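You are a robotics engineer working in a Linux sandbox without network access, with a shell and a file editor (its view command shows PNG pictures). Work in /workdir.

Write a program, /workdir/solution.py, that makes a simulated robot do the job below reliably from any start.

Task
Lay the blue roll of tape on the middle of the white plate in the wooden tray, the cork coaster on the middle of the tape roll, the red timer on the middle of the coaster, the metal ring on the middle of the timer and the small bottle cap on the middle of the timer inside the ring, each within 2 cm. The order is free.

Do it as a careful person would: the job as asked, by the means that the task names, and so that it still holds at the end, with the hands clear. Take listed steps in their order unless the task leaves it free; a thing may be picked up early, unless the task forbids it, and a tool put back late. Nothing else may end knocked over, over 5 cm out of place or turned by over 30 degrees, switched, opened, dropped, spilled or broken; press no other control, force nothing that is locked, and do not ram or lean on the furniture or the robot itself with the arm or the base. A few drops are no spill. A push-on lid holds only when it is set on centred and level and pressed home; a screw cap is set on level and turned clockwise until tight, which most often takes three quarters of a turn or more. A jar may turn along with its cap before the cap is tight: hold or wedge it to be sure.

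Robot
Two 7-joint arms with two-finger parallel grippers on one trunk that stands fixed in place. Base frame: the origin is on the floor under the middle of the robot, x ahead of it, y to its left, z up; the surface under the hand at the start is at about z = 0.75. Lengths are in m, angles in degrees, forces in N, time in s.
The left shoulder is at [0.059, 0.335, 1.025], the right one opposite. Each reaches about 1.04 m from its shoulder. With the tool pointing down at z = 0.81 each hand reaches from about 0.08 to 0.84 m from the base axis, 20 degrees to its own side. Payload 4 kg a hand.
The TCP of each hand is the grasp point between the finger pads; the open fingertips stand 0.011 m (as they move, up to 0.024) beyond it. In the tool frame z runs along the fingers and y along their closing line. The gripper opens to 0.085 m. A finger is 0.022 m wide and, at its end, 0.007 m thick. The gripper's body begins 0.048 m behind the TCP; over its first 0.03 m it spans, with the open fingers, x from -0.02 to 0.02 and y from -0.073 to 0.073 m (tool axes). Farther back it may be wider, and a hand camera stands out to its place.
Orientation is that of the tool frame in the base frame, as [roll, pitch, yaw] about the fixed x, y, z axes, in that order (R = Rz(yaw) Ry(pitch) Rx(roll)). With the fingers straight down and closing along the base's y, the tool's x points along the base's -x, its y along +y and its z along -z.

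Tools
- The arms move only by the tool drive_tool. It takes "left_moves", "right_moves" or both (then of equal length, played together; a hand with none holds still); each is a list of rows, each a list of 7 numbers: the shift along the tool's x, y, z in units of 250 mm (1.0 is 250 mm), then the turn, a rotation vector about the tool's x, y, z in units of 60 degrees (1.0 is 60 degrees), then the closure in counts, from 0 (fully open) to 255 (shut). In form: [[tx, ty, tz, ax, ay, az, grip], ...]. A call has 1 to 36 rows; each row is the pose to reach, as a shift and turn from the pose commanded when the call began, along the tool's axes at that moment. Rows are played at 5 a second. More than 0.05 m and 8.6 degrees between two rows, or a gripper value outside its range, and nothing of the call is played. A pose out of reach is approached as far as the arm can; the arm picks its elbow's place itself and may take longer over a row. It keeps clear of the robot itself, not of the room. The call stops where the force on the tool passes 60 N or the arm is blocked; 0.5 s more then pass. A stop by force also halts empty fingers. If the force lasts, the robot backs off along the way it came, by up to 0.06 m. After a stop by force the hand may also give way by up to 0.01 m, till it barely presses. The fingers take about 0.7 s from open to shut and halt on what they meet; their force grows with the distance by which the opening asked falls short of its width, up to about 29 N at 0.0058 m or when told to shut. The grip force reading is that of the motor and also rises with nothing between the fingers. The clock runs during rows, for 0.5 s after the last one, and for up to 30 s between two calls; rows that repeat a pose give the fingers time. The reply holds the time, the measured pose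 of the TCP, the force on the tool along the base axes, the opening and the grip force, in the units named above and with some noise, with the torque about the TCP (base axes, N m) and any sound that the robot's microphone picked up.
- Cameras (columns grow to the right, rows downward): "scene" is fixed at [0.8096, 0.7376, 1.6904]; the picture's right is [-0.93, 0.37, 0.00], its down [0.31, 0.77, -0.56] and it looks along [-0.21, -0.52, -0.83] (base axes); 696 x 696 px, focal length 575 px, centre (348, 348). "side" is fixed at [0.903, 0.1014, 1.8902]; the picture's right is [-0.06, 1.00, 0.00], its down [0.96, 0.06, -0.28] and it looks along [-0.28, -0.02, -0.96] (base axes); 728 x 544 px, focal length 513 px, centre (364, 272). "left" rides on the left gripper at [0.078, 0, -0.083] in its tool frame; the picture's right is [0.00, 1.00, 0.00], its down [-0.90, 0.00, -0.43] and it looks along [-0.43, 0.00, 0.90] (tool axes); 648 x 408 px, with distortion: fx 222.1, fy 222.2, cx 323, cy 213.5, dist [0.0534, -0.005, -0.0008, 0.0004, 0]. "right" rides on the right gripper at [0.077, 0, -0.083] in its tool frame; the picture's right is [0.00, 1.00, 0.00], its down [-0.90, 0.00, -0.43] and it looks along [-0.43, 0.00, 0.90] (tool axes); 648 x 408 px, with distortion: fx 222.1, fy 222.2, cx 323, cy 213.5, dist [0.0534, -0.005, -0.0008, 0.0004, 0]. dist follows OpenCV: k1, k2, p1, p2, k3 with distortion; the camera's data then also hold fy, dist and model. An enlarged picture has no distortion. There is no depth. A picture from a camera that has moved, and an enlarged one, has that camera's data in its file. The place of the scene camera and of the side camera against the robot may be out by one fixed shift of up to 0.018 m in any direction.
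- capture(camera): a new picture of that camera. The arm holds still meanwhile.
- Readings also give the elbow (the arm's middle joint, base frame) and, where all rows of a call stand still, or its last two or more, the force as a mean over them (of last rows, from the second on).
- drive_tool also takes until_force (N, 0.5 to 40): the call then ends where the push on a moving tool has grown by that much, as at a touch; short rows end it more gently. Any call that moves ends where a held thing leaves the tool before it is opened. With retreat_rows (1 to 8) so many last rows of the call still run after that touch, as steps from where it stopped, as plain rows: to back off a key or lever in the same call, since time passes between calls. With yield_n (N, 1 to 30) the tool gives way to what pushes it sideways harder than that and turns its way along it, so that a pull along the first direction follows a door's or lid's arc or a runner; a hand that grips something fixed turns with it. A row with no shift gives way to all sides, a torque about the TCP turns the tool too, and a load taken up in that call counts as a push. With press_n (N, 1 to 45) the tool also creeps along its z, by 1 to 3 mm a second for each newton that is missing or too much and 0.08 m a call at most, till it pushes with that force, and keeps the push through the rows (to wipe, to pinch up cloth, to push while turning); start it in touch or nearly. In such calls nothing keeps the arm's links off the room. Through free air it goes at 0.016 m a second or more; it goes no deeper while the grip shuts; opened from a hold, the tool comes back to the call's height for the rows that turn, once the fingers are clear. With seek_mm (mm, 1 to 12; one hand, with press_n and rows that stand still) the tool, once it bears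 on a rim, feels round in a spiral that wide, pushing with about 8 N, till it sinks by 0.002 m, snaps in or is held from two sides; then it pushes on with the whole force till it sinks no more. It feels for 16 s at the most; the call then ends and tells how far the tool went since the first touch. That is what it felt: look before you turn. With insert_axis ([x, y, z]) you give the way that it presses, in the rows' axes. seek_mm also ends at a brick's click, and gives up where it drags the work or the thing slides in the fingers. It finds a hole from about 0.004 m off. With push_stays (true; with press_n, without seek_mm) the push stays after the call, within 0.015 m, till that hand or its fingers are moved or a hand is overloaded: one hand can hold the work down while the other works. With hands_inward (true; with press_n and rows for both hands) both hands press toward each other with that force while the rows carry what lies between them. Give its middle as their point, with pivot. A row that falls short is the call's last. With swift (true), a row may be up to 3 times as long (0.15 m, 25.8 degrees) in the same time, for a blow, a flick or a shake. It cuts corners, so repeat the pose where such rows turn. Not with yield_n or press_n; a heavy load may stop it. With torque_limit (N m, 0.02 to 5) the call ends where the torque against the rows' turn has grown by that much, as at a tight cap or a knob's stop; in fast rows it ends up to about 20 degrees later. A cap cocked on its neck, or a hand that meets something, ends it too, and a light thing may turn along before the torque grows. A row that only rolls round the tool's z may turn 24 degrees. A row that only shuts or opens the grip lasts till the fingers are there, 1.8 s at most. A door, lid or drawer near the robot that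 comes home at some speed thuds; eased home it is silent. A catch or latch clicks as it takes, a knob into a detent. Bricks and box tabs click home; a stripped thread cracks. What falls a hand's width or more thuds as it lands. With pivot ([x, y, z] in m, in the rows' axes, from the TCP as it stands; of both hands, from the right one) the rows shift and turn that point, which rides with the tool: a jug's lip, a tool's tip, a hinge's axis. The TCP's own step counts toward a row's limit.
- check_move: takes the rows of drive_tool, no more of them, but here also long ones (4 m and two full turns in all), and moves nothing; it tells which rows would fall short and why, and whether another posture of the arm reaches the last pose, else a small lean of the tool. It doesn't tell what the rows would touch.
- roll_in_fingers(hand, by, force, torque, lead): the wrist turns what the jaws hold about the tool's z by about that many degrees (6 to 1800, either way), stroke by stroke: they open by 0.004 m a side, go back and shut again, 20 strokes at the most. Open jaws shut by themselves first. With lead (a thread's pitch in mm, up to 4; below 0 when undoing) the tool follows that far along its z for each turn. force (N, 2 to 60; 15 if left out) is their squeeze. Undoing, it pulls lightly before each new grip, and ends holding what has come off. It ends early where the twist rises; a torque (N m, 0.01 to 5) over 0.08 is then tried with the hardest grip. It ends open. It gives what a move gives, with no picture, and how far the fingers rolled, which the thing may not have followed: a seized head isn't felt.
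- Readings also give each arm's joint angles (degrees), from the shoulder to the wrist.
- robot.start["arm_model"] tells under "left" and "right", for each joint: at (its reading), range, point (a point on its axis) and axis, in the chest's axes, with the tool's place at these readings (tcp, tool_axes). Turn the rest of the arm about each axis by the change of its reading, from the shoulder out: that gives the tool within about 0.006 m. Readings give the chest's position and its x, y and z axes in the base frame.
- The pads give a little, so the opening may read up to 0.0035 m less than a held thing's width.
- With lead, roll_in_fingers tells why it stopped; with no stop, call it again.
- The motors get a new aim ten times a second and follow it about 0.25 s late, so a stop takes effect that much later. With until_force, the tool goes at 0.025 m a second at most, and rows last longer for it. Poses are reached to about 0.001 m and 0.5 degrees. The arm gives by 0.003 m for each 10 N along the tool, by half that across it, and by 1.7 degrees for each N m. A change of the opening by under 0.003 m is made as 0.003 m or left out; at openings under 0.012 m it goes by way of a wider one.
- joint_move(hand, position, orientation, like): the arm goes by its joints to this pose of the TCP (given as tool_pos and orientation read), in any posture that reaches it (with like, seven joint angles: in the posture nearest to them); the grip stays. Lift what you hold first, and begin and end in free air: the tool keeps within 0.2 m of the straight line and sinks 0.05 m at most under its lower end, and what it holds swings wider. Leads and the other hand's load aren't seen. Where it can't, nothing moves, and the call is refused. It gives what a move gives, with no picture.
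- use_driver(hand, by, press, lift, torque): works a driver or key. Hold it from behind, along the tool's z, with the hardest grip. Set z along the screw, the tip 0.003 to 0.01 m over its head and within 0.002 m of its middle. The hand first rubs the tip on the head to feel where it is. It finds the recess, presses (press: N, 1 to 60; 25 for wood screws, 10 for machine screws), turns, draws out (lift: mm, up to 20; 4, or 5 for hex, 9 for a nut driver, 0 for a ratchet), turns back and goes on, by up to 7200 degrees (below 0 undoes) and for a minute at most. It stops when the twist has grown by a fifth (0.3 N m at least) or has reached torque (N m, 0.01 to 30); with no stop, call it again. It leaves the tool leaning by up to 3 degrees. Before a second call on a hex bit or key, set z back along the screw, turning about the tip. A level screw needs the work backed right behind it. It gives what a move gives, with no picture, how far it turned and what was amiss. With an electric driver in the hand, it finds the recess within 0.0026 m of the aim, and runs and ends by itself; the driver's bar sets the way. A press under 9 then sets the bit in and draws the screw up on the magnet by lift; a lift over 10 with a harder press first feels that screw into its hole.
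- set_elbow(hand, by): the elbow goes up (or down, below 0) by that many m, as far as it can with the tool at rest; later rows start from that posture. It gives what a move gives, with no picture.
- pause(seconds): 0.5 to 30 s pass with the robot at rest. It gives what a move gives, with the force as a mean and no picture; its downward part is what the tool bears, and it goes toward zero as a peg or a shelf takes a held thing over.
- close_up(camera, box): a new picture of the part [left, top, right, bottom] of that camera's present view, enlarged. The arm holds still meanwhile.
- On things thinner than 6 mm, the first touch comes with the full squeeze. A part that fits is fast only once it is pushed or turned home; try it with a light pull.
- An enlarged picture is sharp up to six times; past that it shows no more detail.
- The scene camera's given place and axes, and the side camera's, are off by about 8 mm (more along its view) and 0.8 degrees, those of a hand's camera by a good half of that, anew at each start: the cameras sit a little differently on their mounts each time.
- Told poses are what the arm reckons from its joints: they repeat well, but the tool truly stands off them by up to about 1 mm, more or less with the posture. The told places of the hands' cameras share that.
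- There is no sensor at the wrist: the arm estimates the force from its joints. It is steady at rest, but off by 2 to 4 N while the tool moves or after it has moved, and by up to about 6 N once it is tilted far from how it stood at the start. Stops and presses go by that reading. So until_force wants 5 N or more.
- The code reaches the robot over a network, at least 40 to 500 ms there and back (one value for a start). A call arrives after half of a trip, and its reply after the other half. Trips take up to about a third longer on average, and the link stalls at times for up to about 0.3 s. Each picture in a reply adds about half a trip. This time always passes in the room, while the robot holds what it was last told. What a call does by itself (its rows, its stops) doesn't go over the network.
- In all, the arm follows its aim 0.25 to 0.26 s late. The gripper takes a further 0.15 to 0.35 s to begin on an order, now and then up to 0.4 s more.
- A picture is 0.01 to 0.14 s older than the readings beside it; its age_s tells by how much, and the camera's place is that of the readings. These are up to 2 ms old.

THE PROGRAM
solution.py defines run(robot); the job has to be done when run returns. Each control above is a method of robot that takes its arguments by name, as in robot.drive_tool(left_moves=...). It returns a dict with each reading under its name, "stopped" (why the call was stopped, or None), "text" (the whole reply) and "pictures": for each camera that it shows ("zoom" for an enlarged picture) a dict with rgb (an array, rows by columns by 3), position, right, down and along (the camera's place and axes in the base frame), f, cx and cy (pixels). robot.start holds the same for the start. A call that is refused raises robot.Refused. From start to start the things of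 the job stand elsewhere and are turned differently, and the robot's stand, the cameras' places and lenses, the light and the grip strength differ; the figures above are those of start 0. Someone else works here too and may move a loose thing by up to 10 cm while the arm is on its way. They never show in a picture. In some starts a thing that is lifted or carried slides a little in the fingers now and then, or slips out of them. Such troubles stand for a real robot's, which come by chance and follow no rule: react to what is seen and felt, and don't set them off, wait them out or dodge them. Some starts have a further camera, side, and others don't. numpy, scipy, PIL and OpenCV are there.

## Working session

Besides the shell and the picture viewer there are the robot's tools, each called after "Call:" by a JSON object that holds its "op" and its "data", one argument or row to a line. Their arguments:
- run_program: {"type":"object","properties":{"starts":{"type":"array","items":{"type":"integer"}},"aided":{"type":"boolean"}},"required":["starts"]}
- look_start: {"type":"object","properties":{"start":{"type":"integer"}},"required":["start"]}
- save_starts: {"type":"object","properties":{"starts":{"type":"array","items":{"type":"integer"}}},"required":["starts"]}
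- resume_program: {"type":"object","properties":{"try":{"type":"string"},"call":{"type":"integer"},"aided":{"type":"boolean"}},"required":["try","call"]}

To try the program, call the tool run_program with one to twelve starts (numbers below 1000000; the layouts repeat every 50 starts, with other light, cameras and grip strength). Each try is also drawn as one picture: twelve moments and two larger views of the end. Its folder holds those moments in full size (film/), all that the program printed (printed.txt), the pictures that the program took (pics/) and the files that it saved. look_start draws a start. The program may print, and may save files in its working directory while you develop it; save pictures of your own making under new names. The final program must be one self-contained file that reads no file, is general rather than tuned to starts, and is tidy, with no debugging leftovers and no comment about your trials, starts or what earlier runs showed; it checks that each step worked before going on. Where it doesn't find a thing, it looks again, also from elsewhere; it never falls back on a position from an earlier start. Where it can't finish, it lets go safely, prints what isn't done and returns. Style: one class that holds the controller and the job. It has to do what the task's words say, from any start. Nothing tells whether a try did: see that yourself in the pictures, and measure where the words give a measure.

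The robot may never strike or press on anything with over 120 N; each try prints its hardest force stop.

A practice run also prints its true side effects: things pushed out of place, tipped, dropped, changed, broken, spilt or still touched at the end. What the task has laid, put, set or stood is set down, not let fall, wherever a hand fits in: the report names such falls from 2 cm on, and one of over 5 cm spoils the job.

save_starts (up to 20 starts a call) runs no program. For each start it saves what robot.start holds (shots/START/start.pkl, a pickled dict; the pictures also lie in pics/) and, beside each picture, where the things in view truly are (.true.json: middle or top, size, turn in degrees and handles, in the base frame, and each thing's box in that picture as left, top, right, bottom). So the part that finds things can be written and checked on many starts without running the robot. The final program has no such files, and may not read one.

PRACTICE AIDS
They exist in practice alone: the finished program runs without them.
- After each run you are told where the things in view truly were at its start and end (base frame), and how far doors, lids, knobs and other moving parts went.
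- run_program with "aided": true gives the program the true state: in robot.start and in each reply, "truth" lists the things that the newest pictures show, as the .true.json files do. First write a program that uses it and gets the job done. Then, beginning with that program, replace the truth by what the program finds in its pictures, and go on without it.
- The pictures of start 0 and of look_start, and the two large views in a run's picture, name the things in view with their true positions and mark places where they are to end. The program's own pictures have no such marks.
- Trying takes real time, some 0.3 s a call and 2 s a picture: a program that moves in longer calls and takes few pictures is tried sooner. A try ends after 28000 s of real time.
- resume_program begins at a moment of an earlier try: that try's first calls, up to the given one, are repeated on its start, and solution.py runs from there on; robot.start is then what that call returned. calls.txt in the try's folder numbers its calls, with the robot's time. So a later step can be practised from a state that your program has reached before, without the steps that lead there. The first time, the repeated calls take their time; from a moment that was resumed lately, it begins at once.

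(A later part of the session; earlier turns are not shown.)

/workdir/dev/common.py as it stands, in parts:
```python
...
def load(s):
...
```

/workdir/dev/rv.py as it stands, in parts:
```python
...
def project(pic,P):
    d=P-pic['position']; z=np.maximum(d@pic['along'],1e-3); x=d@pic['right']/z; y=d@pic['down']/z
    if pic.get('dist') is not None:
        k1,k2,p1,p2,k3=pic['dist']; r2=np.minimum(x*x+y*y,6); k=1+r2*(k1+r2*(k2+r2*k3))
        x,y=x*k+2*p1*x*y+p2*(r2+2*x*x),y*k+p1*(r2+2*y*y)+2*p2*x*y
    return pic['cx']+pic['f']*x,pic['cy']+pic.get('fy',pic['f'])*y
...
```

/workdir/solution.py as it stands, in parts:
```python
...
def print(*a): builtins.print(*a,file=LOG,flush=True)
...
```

View /workdir/dev/m.png

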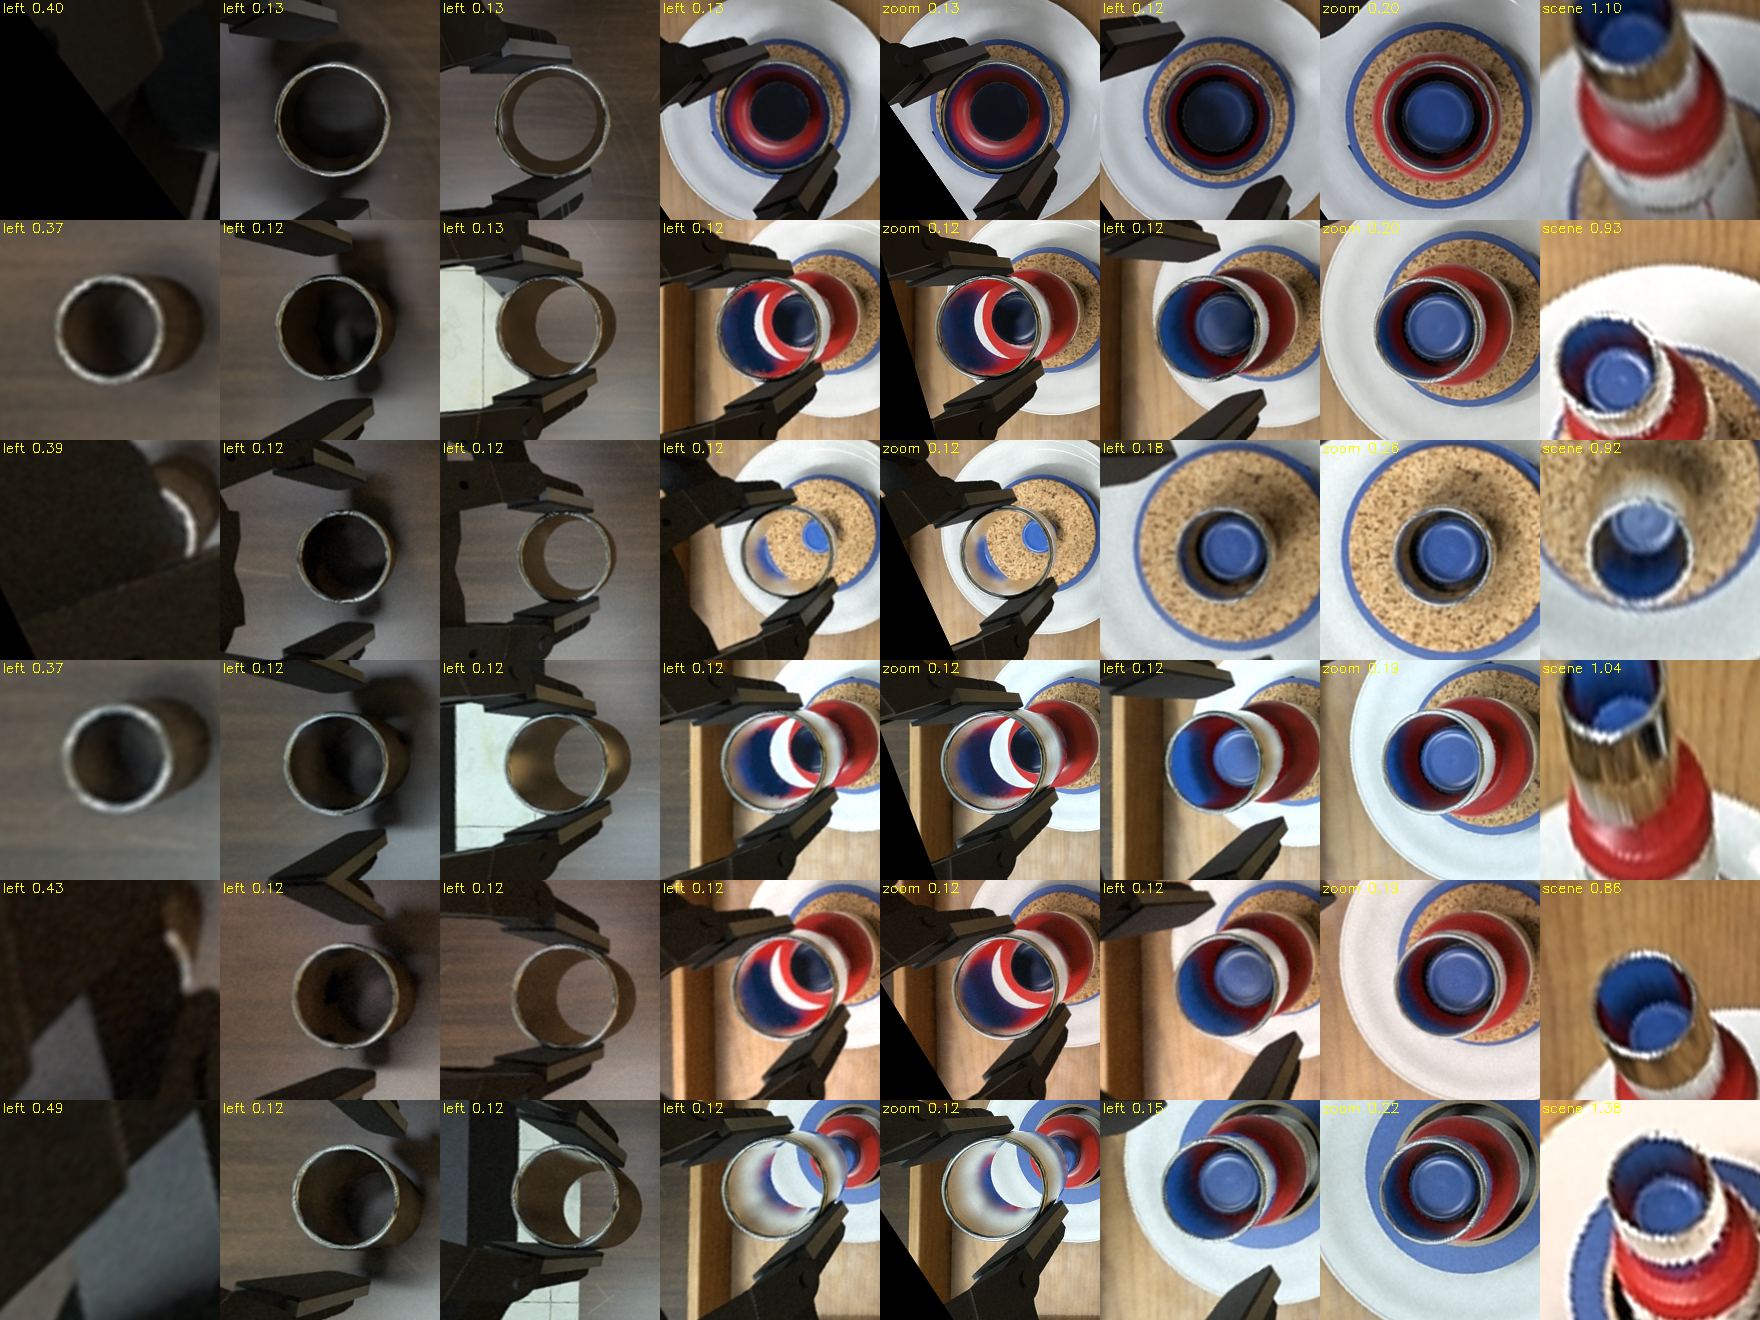

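```bash
cd /workdir; ls; ls dev runs; cat dev/e4.py; cat dev/common.py dev/rv.py dev/mont.py
```

```text
dev
pics
runs
shots
solution.py
start0
dev:
base.py
common.py
e1.py
e2.py
e3.py
e4.py
hg.py
m.png
m_scene0.png
m_scene12.png
m_scene24.png
m_scene36.png
m_side.png
mont.py
rv.py

runs:
003_start0
004_start0
005_start0
006_start0
007_start0
008_start1
008_start14
008_start17
008_start2
008_start5
008_start9
import numpy as np, cv2, pickle
from scipy.spatial.transform import Rotation as Rot
np.set_printoptions(precision=4, suppress=True, linewidth=160)
UP=np.array([0,0,1.])
N={'tape':'masking tape','coaster':'coaster','timer':'kitchen timer','cap':'lid','ring':'napkin ring','plate':'side plate_top'}
SPEC={'tape':(.056,.025,.018,.005,.044),'timer':(.031,.065,.062,.010,.085),'cap':(.016,.013,.032,.002,.056),'ring':(.023,.028,.046,.005,.07)}
def stance(head, lean):
    return Rot.from_euler('yz',[-lean,head],degrees=True).as_matrix()@np.diag([1.,-1,-1])
def ext(w): return np.interp(w,[0,.0184,.0354,.0452,.0653,.0853],[.0238,.024,.0227,.0213,.0174,.0106])
class A:
    def __init__(s,r):
        s.r=r; s.last=dict(r.start); s.T={}; s.take(r.start); s.w={'left':.0853,'right':.0853}
        s.aim={h:s.pose(h) for h in s.w}
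        s.sh={'left':np.array([.06,.335,1.025]),'right':np.array([.06,-.335,1.025])}
    def take(s,rep):
        s.last.update(rep)
        for x in rep.get('truth') or []:
            k=x['name']+('_top' if 'top' in x else ''); o=s.T.get(k)
            s.T[k]=x
        return rep
    def pose(s,h): return np.array(s.last[h+'_tool_pos']), Rot.from_euler('xyz', s.last[h+'_orientation'], degrees=True).as_matrix()
    def log(s,tag,h):
        L=s.last; print(f"  {L['clock']:.0f} {tag} {h}",L[h+'_tool_pos'],'J',[round(a) for a in L[h+'_joint angles']],'F',L[h+'_ft_force'],'w',L[h+'_grip_width'],L[h+'_gripper_force'],(L['stopped'] or '')[:150], [ (k,v) for k,v in s.rep.items() if 'sound' in k or 'short' in k or 'heard' in k])
    def move(s,tg,step=.04,pivot=None,ease=True,tag='',**kw):
        st={h:s.aim[h] for h in tg}; pv={h:(pivot or {}).get(h,np.zeros(3)) for h in tg}
        rv={h:Rot.from_matrix(st[h][1].T@tg[h][1]).as_rotvec() for h in tg}
        def at(h,t):
            R=st[h][1]@Rot.from_rotvec(rv[h]*t).as_matrix()
            return (1-t)*(st[h][0]+st[h][1]@pv[h])+t*(tg[h][0]+tg[h][1]@pv[h])-R@pv[h],R
        n=max(max((np.linalg.norm(tg[h][0]-st[h][0])+np.linalg.norm(rv[h])*np.linalg.norm(pv[h])*.5)/step,np.degrees(np.linalg.norm(rv[h]))/8) for h in tg)
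        n=max(1,int(np.ceil(n*(1.5 if ease else 1)))); u=np.arange(1,n+1)/n
        ts=list(u*u*(3-2*u) if ease else u)
        while ts:
            part,ts=ts[:35],ts[35:]
            if not ts: part=part+[1.]
            a={}
            for h in tg:
                p0,R0=s.aim[h]; rows=[]
                for t in part:
                    p,R=at(h,t); rows.append([*(R0.T@(p-p0)/.25),*(Rot.from_matrix(R0.T@R).as_rotvec(degrees=True)/60),int(round(np.clip((.0853-s.w[h])*3000,0,255)))])
                a[h+'_moves']=rows
            s.rep=rep=s.take(s.r.drive_tool(**a,**kw))
            for h in tg:
                s.aim[h]=at(h,part[-1]); p,R=s.pose(h)
                if rep['stopped']: s.aim[h]=(p,R if np.linalg.norm(rv[h])>1e-3 else s.aim[h][1])
                elif not ts and (np.linalg.norm(p-s.aim[h][0])>.003 or np.degrees(Rot.from_matrix(R.T@s.aim[h][1]).magnitude())>1):
                    print('OFF',p-s.aim[h][0],np.degrees(Rot.from_matrix(R.T@s.aim[h][1]).magnitude()), rep['text'].splitlines()[-1])
            if rep['stopped']: break
        for h in tg: s.log(tag,h)
        return rep
    def jaw(s,h,w):
        s.w[h]=w; s.rep=s.take(s.r.drive_tool(**{h+'_moves':[[0]*6+[int(round(np.clip((.0853-w)*3000,0,255)))]]*3})); s.log('jaw',h)
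    def see(s,h,n):
        s.take(s.r.capture(camera=h)); t=s.T[N[n]]; print('   see',n,t.get('centre',t.get('top')),t.get('tilt'))
        return np.array(t.get('centre',t.get('top'))[:2])
    def home(s,h):
        sg=1 if h=='left' else -1
        s.rep=s.take(s.r.joint_move(hand=h,position=[.42,sg*.45,1.02],orientation=[180,0,0],like=[-17,20,0,85,0,75,0])); s.aim[h]=s.pose(h); s.log('home',h)
    def gp(s,n,xy,z,head,lean,side):
        r,H,w,c,_=SPEC[n]; R=stance(head,lean); f=stance(head,0)[:,0]; sb=np.sin(np.radians(lean))
        p=np.array([*xy,z])+f*.0088*sb+UP*(c+.011*sb)-ext(w)*R[:,2]
        if n=='tape': p=p+side*.047*R[:,1]
        return p,R
    def reach(s,h,p,R): return np.linalg.norm(p-.3095*R[:,2]-s.sh[h])
    def bearing(s,h,xy): d=xy-s.sh[h][:2]; return np.degrees(np.arctan2(d[1],d[0]))
    def pp(s,n,h,zg,below):
        xy=s.see(h,n); g=s.see(h,'plate'); side=-1 if h=='left' else 1
        top=max(.835,zg+.02)
        for lean in range(0,45,3):
            if max(s.reach(h,*s.gp(n,q,top+.02,s.bearing(h,q),lean,side)) for q in (xy,g))<.715: break
        print(n,h,'lean',lean)
        for k in range(4):
            p,R=s.gp(n,xy,.75,s.bearing(h,xy),lean,side); s.w[h]=SPEC[n][4]
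            s.move({h:(p+UP*.1,R)},tag='hover')
            xy2=s.see(h,n)
            if np.linalg.norm(xy2-xy)>.003: print('MOVED',xy2-xy); xy=xy2; continue
            s.move({h:(p,R)},step=.01,ease=False,until_force=10,tag='down')
            xy2=s.see(h,n)
            if np.linalg.norm(xy2-xy)>.003: print('MOVED LATE',xy2-xy); xy=xy2; s.move({h:(p+UP*.1,R)}); continue
            break
        s.jaw(h,SPEC[n][2]-.008)
        s.move({h:(p+UP*(top-.75),R)},step=.025,tag='lift'); s.see(h,n)
        p,R=s.gp(n,g,top,s.bearing(h,g),lean,side)
        s.move({h:(p,R)},step=.03,tag='carry'); q=s.see(h,n)
        s.take(s.r.close_up(camera=h,box=[160,110,486,340]))
        if np.linalg.norm(q-g)>.015: print('LOST',n); s.jaw(h,.0853); s.move({h:(p+UP*.08,R)}); s.see(h,n); s.take(s.r.capture(camera='scene')); return False
        p[:2]+=g-q
        s.move({h:(p+UP*(zg+.008-top),R)},step=.01,ease=False,until_force=8,tag='lower')
        s.move({h:(p+UP*(zg-.003-top),R)},step=.001,ease=False,until_force=5,tag='touch'); print('   touch dz',round(s.pose(h)[0][2]-(p[2]+zg-top),4))
        s.jaw(h,SPEC[n][4]); s.see(h,n)
        s.move({h:(s.aim[h][0]+UP*.08,R)},step=.03,tag='leave'); s.see(h,n)
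        s.take(s.r.close_up(camera=h,box=[160,110,486,340]))
        return True
    def park(s,h):
        sg=1 if h=='left' else -1
        s.move({h:(np.array([.42,sg*.45,1.02]),stance(0,0))},tag='park')
    def pinch(s,xy,z,head,lean,gap):
        out={};pv={}
        R=stance(head,lean); F=stance(head,0)
        for h,sg in(('left',-1),('right',1)):
            c=np.array([*xy,z]); p=c+F[:,0]*(-.011+.008*min(lean/15,1)+.0)+UP*.0008+sg*F[:,1]*(.0996+gap)+.011*R[:,0]-.0106*R[:,2]
            out[h]=(p,R); pv[h]=R.T@(c-p)
        return out,pv
    def coaster(s):
        xy=s.see('right','coaster'); g=s.see('right','plate')
        s.w={'left':.0853,'right':.0853}
        def ok(q,hd,lean,z): return max(s.reach(h,*t) for h,t in s.pinch(q,z,hd,lean,0)[0].items())
        for lean in range(15,40,3):
            h2=min(range(-30,31,5),key=lambda hd:ok(g,hd,lean,.84)); h1=min(range(-30,31,5),key=lambda hd:max(ok(xy,hd,lean,.84),.69)+abs(hd)*1e-4)
            if max(ok(g,h2,lean,.84),ok(xy,h1,lean,.84))<.715: break
        print('coaster lean',lean,h1,h2)
        for k in range(3):
            s.move(s.pinch(xy,.86,h1,lean,.01)[0],tag='hover')
            xy2=s.see('left','coaster')
            if np.linalg.norm(xy2-xy)>.003: print('MOVED',xy2-xy); xy=xy2; continue
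            s.move(s.pinch(xy,.75,h1,lean,.01)[0],step=.01,ease=False,until_force=8,tag='down')
            xy2=s.see('left','coaster')
            if np.linalg.norm(xy2-xy)>.003: print('MOVED LATE',xy2-xy); xy=xy2; s.move(s.pinch(xy,.86,h1,lean,.01)[0]); continue
            break
        s.move(s.pinch(xy,.75,h1,lean,-.004)[0],step=.003,tag='pinch')
        t,pv=s.pinch(xy,.835,h1,lean,-.004); s.move(t,step=.015,tag='lift'); s.see('left','coaster')
        t,pv=s.pinch(g,.835,h2,lean,-.004); s.move(t,step=.025,pivot=pv,tag='carry'); s.see('left','coaster')
        s.take(s.r.close_up(camera='left',box=[0,60,648,408]))
        s.move(s.pinch(g,.7905,h2,lean,-.004)[0],step=.006,tag='lower'); s.see('left','coaster')
        s.move(s.pinch(g,.7905,h2,lean,.01)[0],step=.003,tag='free')
        s.move(s.pinch(g,.88,h2,lean,.01)[0],tag='leave'); s.see('left','coaster')
        s.move({h:(np.array([.42,sg*.45,1.02]),stance(0,0)) for h,sg in(('left',1),('right',-1))},tag='park')
def run(robot):
    s=A(robot)
    s.home('left'); s.home('right')
    s.pp('tape','left',.765,'plate'); s.park('left')
    s.coaster()
    s.pp('timer','right',.796,'coaster'); s.park('right')
    s.pp('cap','left',.861,'timer')
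    s.move({'left':(s.aim['left'][0]+np.array([-.1,.15,0]),s.aim['left'][1])})
    s.pp('ring','left',.861,'timer'); s.park('left')
    s.take(robot.capture(camera='scene'))
    print({k:(v.get('centre'),v.get('tilt'),v.get('now')) for k,v in s.T.items() if k in list(N.values())+['dial']})
import pickle, json, glob, os, numpy as np
def load(s):
    d=pickle.load(open(f'/workdir/shots/{s}/start.pkl','rb'))
    T={}
    for f in glob.glob(f'/workdir/shots/{s}/pics/*.true.json'):
        cam=os.path.basename(f).split('_')[1].split('.')[0]
        for t in json.load(open(f))['things']:
            key=t['name']+('_top' if 'top' in t else '')
            T.setdefault(key,dict(t)).setdefault('boxes',{})
            if 'box' in t: T[key]['boxes'][cam]=t['box']
    return d,T
def starts():
    return sorted(int(os.path.basename(p)) for p in glob.glob('/workdir/shots/*'))
import pickle,glob,cv2,numpy as np,sys
def project(pic,P):
    d=P-pic['position']; z=np.maximum(d@pic['along'],1e-3); x=d@pic['right']/z; y=d@pic['down']/z
    if pic.get('dist') is not None:
        k1,k2,p1,p2,k3=pic['dist']; r2=np.minimum(x*x+y*y,6); k=1+r2*(k1+r2*(k2+r2*k3))
        x,y=x*k+2*p1*x*y+p2*(r2+2*x*x),y*k+p1*(r2+2*y*y)+2*p2*x*y
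    return pic['cx']+pic['f']*x,pic['cy']+pic.get('fy',pic['f'])*y
def rect(pic,c,z,half,n):
    g=np.linspace(-half,half,n); X,Y=np.meshgrid(g,g)
    u,v=project(pic,np.stack([c[0]+X,c[1]+Y,np.full_like(X,z)],-1))
    return cv2.remap(pic['rgb'],(u-.5).astype('f4'),(v-.5).astype('f4'),cv2.INTER_CUBIC)
if __name__=='__main__':
    rows=[]
    for run in sorted(glob.glob('../runs/008_*')):
        fs=sorted(glob.glob(run+'/rec*.pkl')); ims=[]
        for f in fs[-10:]:
            d=pickle.load(open(f,'rb')); cam,pic=list(d['pictures'].items())[0]
            t=d['T']['napkin ring']; c=t['centre']
            if len(ims)==1 or len(ims)==7: ims.append(None); continue
            im=rect(pic,c,c[2]+.014,.045,220)[:,:,::-1].copy()
            cv2.putText(im,cam+' %.2f'%np.linalg.norm(pic['position']-c),(2,12),0,.45,(0,255,255),1); ims.append(im)
        rows.append(np.hstack([i for i in ims if i is not None]))
    cv2.imwrite('m.png',np.vstack(rows))
import sys,cv2,numpy as np
# mont.py out cols size files...
out,cols,size=sys.argv[1],int(sys.argv[2]),int(sys.argv[3]); ims=[]
for f in sys.argv[4:]:
    im=cv2.imread(f); s=size/im.shape[1]
    im=cv2.resize(im,None,fx=s,fy=s,interpolation=cv2.INTER_AREA if s<1 else cv2.INTER_CUBIC)
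    cv2.putText(im,f.split('/')[-1][:-4],(4,16),0,0.5,(0,255,255),1); ims.append(im)
rows=[]
for i in range(0,len(ims),cols):
    r=ims[i:i+cols]; H=max(x.shape[0] for x in r)
    row=np.zeros((H,size*cols,3),np.uint8)
    for k,x in enumerate(r): row[:x.shape[0],k*size:k*size+min(size,x.shape[1])]=x[:,:size]
    rows.append(row)
cv2.imwrite(out,np.vstack(rows))
```

View /workdir/start0/pics/000_side.png

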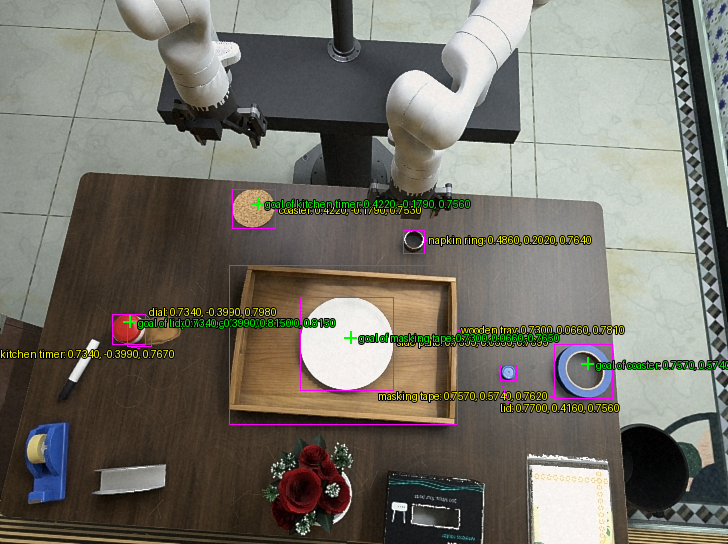

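View /workdir/start0/pics/000_scene.png

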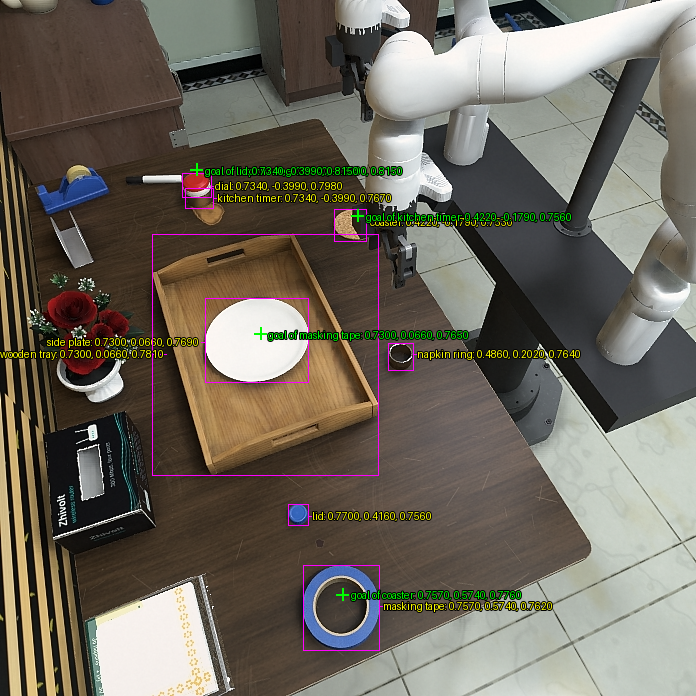

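```bash
cd /workdir; ls runs/008_start1 runs/008_start1/pics | head -100; diff solution.py dev/e4.py; python3 -c "
import sys; sys.path.insert(0,'dev')
from common import *
d,T=load(1)
print({k:(type(v).__name__) for k,v in d.items()})
for c,p in d['pictures'].items(): print(c,{k:(v if k!='rgb' else v.shape) for k,v in p.items()})
"
```

```text
runs/008_start1:
calls.txt
film
film.png
log.txt
pics
printed.txt
rec000.pkl
rec001.pkl
rec002.pkl
rec003.pkl
rec004.pkl
rec005.pkl
rec006.pkl
rec007.pkl
rec008.pkl
rec009.pkl
rec010.pkl
rec011.pkl
rec012.pkl
rec013.pkl
rec014.pkl
rec015.pkl
rec016.pkl
rec017.pkl
rec018.pkl
rec019.pkl
rec020.pkl
rec021.pkl
rec022.pkl
rec023.pkl
rec024.pkl
rec025.pkl
rec026.pkl
rec027.pkl
rec028.pkl
rec029.pkl
rec030.pkl
rec031.pkl
rec032.pkl
rec033.pkl
rec034.pkl
rec035.pkl
rec036.pkl
rec037.pkl
rec038.pkl
rec039.pkl
rec040.pkl
rec041.pkl
rec042.pkl
rec043.pkl
rec044.pkl
rec045.pkl
rec046.pkl
rec047.pkl
rec048.pkl
rec049.pkl
rec050.pkl
rec051.pkl
rec052.pkl
rec053.pkl
rec054.pkl
rec055.pkl
solution.py

runs/008_start1/pics:
000_left.json
000_left.png
000_right.json
000_right.png
000_scene.json
000_scene.png
000_side.json
000_side.png
005_side.json
005_side.png
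006_left.json
006_left.png
007_left.json
007_left.png
009_left.json
009_left.png
012_left.json
012_left.png
016_left.json
016_left.png
019_left.json
019_left.png
020_zoom.json
020_zoom.png
025_left.json
025_left.png
027_left.json
027_left.png
028_zoom.json
028_zoom.png
032_side.json
032_side.png
033_right.json
033_right.png
5,7d4
< import builtins
< LOG=open('log.txt','w'); REC=[]
< def print(*a): builtins.print(*a,file=LOG,flush=True)
9c6
< SPEC={'tape':(.056,.025,.018,.002,.044),'timer':(.031,.065,.062,.010,.085),'cap':(.016,.013,.032,.002,.056),'ring':(.023,.028,.046,.005,.07)}
---
> SPEC={'tape':(.056,.025,.018,.005,.044),'timer':(.031,.065,.062,.010,.085),'cap':(.016,.013,.032,.002,.056),'ring':(.023,.028,.046,.005,.07)}
23,25d19
<             if o and 'centre' in x and np.linalg.norm(np.array(o['centre'])-x['centre'])>.004 and k not in ('dial',getattr(s,'cur',None)): print('SHIFT',k,o['centre'],x['centre'],x.get('tilt'),s.last['clock'])
<         if rep.get('pictures'):
<             pickle.dump({k:v for k,v in {**s.last,'T':dict(s.T),'pictures':rep['pictures']}.items() if k not in('arm_model','text')},open(f'rec{len(REC):03d}.pkl','wb')); REC.append(1)
29c23
<         L=s.last; print(f"  {L['clock']:.0f} {tag} {h}",L[h+'_tool_pos'],'J',[round(a) for a in L[h+'_joint angles']],'F',L[h+'_ft_force'],'w',L[h+'_grip_width'],L[h+'_gripper_force'],(L['stopped'] or '')[:200], [l for l in s.rep['text'].splitlines() if not l.startswith(('left_','right_','clock','chest','stopped')) and 'joints allow' not in l])
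---
>         L=s.last; print(f"  {L['clock']:.0f} {tag} {h}",L[h+'_tool_pos'],'J',[round(a) for a in L[h+'_joint angles']],'F',L[h+'_ft_force'],'w',L[h+'_grip_width'],L[h+'_gripper_force'],(L['stopped'] or '')[:150], [ (k,v) for k,v in s.rep.items() if 'sound' in k or 'short' in k or 'heard' in k])
54,55d47
<                 if not rep['stopped'] and not ts:
<                     a,Ra=s.aim[h]; s.aim[h]=(a+.4*(p-a),Ra@Rot.from_rotvec(.4*Rot.from_matrix(Ra.T@R).as_rotvec()).as_matrix())
75c67
<         s.take(s.r.capture(camera='side')); s.cur=N[n]; xy=s.see(h,n); g=s.see(h,'plate'); side=-1 if h=='left' else 1
---
>         xy=s.see(h,n); g=s.see(h,'plate'); side=-1 if h=='left' else 1
89c81
<         s.jaw(h,SPEC[n][2]-.012)
---
>         s.jaw(h,SPEC[n][2]-.008)
113c105
<         s.take(s.r.capture(camera='side')); s.cur='coaster'; xy=s.see('right','coaster'); g=s.see('right','plate')
---
>         xy=s.see('right','coaster'); g=s.see('right','plate')
142c134
<     s.pp('cap','left',.8585,'timer')
---
>     s.pp('cap','left',.861,'timer')
144c136
<     s.pp('ring','left',.8585,'timer'); s.park('left')
---
>     s.pp('ring','left',.861,'timer'); s.park('left')
{'stopped': 'NoneType', 'text': 'str', 'clock': 'float', 'left_tool_pos': 'list', 'left_orientation': 'list', 'left_ft_force': 'list', 'left_wrist_torque': 'list', 'left_grip_width': 'float', 'left_gripper_force': 'float', 'left_joint angles': 'list', 'left_elbow': 'list', 'right_tool_pos': 'list', 'right_orientation': 'list', 'right_ft_force': 'list', 'right_wrist_torque': 'list', 'right_grip_width': 'float', 'right_gripper_force': 'float', 'right_joint angles': 'list', 'right_elbow': 'list', 'chest position': 'list', 'chest axes': 'list', 'pictures': 'dict', 'arm_model': 'dict'}
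scene {'position': array([1.049 , 0.5306, 1.6708]), 'right': array([-0.5762,  0.8173,  0.    ]), 'down': array([ 0.6288,  0.4432, -0.6389]), 'along': array([-0.5222, -0.3681, -0.7693]), 'f': 574.8, 'cx': 348.0, 'cy': 348.0, 'age_s': 0.132, 'rgb': (696, 696, 3)}
right {'position': array([ 0.3882, -0.282 ,  1.1489]), 'right': array([ 0.0014,  1.    , -0.0023]), 'down': array([ 9.029e-01, -4.000e-04,  4.297e-01]), 'along': array([ 0.4297, -0.0027, -0.9029]), 'f': 222.1, 'cx': 323.0, 'cy': 213.5, 'fy': 222.2, 'dist': array([ 0.0534, -0.005 , -0.0008,  0.0004,  0.    ]), 'model': 'radial', 'age_s': 0.102, 'rgb': (408, 648, 3)}
left {'position': array([0.3786, 0.5897, 1.1096]), 'right': array([2.e-04, 1.e+00, 2.e-04]), 'down': array([ 9.017e-01, -3.000e-04,  4.323e-01]), 'along': array([ 0.4323, -0.    , -0.9017]), 'f': 222.1, 'cx': 323.0, 'cy': 213.5, 'fy': 222.2, 'dist': array([ 0.0534, -0.005 , -0.0008,  0.0004,  0.    ]), 'model': 'radial', 'age_s': 0.133, 'rgb': (408, 648, 3)}
side {'position': array([ 0.8885, -0.0583,  1.8847]), 'right': array([0.1316, 0.9913, 0.    ]), 'down': array([ 0.9444, -0.1253, -0.304 ]), 'along': array([-0.3013,  0.04  , -0.9527]), 'f': 498.4, 'cx': 364.0, 'cy': 272.0, 'age_s': 0.126, 'rgb': (544, 728, 3)}
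```

```bash
cd /workdir; ls runs/008_start1/pics/*.png | xargs -n1 basename | tr '\n' ' '; P=runs/008_start1/pics; python3 dev/mont.py dev/m.png 3 520 $(ls $P/*_left.png $P/*_right.png | xargs -n1 basename | sort | awk 'NR>2' | awk 'NR%3==0' | head -12 | sed "s|^|$P/|")
```

```text
000_left.png 000_right.png 000_scene.png 000_side.png 005_side.png 006_left.png 007_left.png 009_left.png 012_left.png 016_left.png 019_left.png 020_zoom.png 025_left.png 027_left.png 028_zoom.png 032_side.png 033_right.png 034_right.png 037_left.png 040_left.png 044_left.png 046_left.png 047_zoom.png 050_left.png 054_left.png 057_side.png 058_right.png 059_right.png 061_right.png 064_right.png 067_right.png 070_right.png 071_zoom.png 076_right.png 078_right.png 079_zoom.png 082_side.png 083_left.png 084_left.png 086_left.png 089_left.png 092_left.png 095_left.png 096_zoom.png 100_left.png 103_left.png 104_zoom.png 106_side.png 107_left.png 108_left.png 110_left.png 113_left.png 116_left.png 119_left.png 120_zoom.png 124_left.png 126_left.png 127_zoom.png 130_scene.png 
```

View /workdir/dev/m.png

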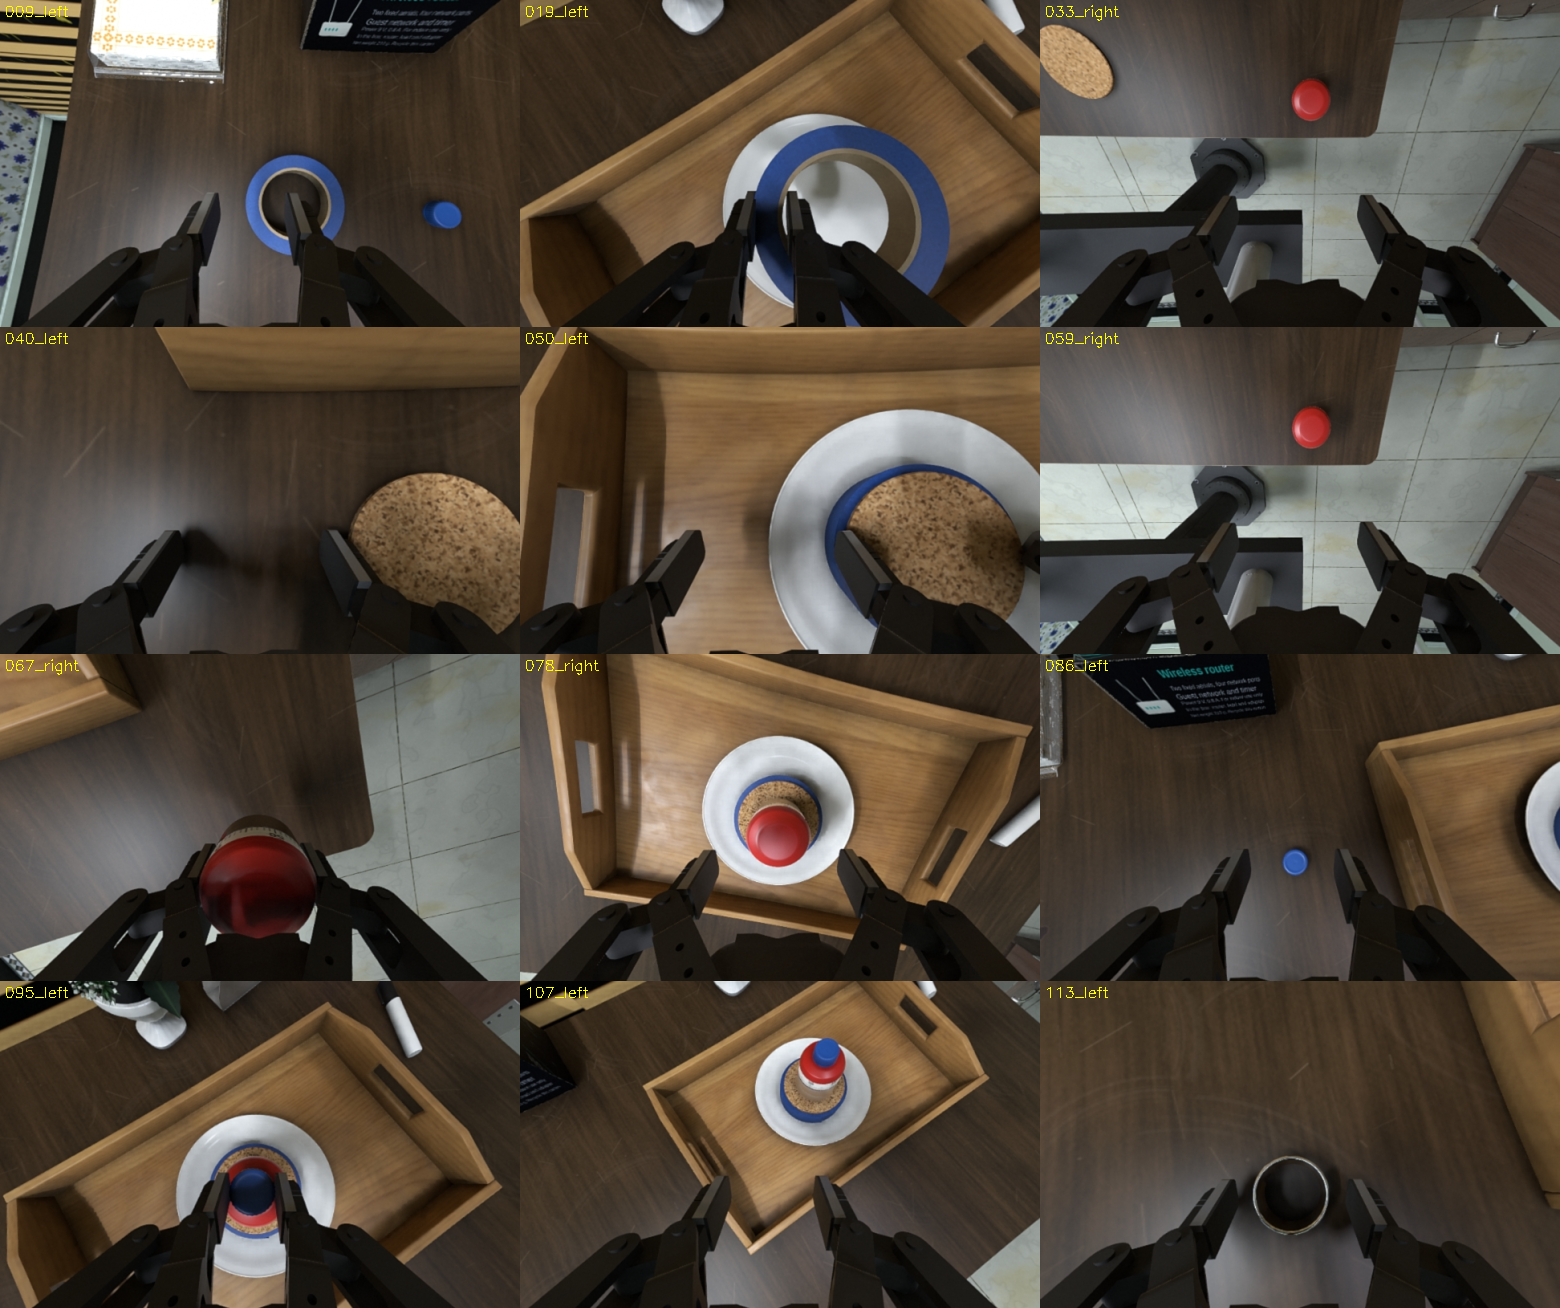

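```bash
cd /workdir/dev; cat > hm.py <<'E'
import pickle,glob,cv2,numpy as np
from itertools import product
from scipy.spatial.transform import Rotation as Rot
from rv import project
def ext(w): return np.interp(w,[0,.0184,.0354,.0452,.0653,.0853],[.0238,.024,.0227,.0213,.0174,.0106])
def parts(w):
    tip=ext(w); h=w/2
    def slab(x,ys,z): return [(a,b,z) for a in (-x,x) for b in ys]
    out=[]
    for s in (-1,1):
        k=.056+.2*w
        pad=slab(.011,(s*h,s*(h+.007)),tip)
        root=slab(.012,(s*(h-.001),s*(h+.012)),tip-.036)
        out.append(pad+root)
        out.append(slab(.019,(s*(h-.002),s*(h+.016)),tip-.038)+slab(.02,(s*.005,s*k),-.066))
    out.append(slab(.02,(-.04,.04),-.05)+slab(.04,(-.04,.04),-.078))
    return [np.array(p) for p in out]
ims=[]
for f in ['008_start1/rec%03d'%i for i in (4,9,13,24,30,36,40,51)]+['008_start5/rec%03d'%i for i in (9,13,30,40)]:
    d=pickle.load(open('../runs/'+f+'.pkl','rb')); cam,pic=list(d['pictures'].items())[0]
    if cam not in('left','right'): print(f,cam); continue
    p=np.array(d[cam+'_tool_pos']); R=Rot.from_euler('xyz',d[cam+'_orientation'],degrees=True).as_matrix()
    im=(255*(pic['rgb'][:,:,::-1]/255.)**.5).astype('u1').copy()
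    for P in parts(d[cam+'_grip_width']):
        P=np.array([a+(b-a)*t for a in P for b in P for t in (0,.25,.5)])
        u,v=project(pic,p+P@R.T); hull=cv2.convexHull(np.c_[u,v].astype('i4')); cv2.polylines(im,[hull],True,(0,255,0),1)
    cv2.putText(im,'%s w=%.3f'%(f,d[cam+'_grip_width']),(2,165),0,.5,(0,255,255),1); ims.append(im[150:])
ims=ims[:len(ims)//2*2][:8]
cv2.imwrite('m.png',np.vstack([np.hstack(ims[i:i+2]) for i in range(0,len(ims),2)]))
E
python3 hm.py
```

```text
008_start1/rec040 zoom
008_start1/rec051 zoom
008_start5/rec040 zoom
```

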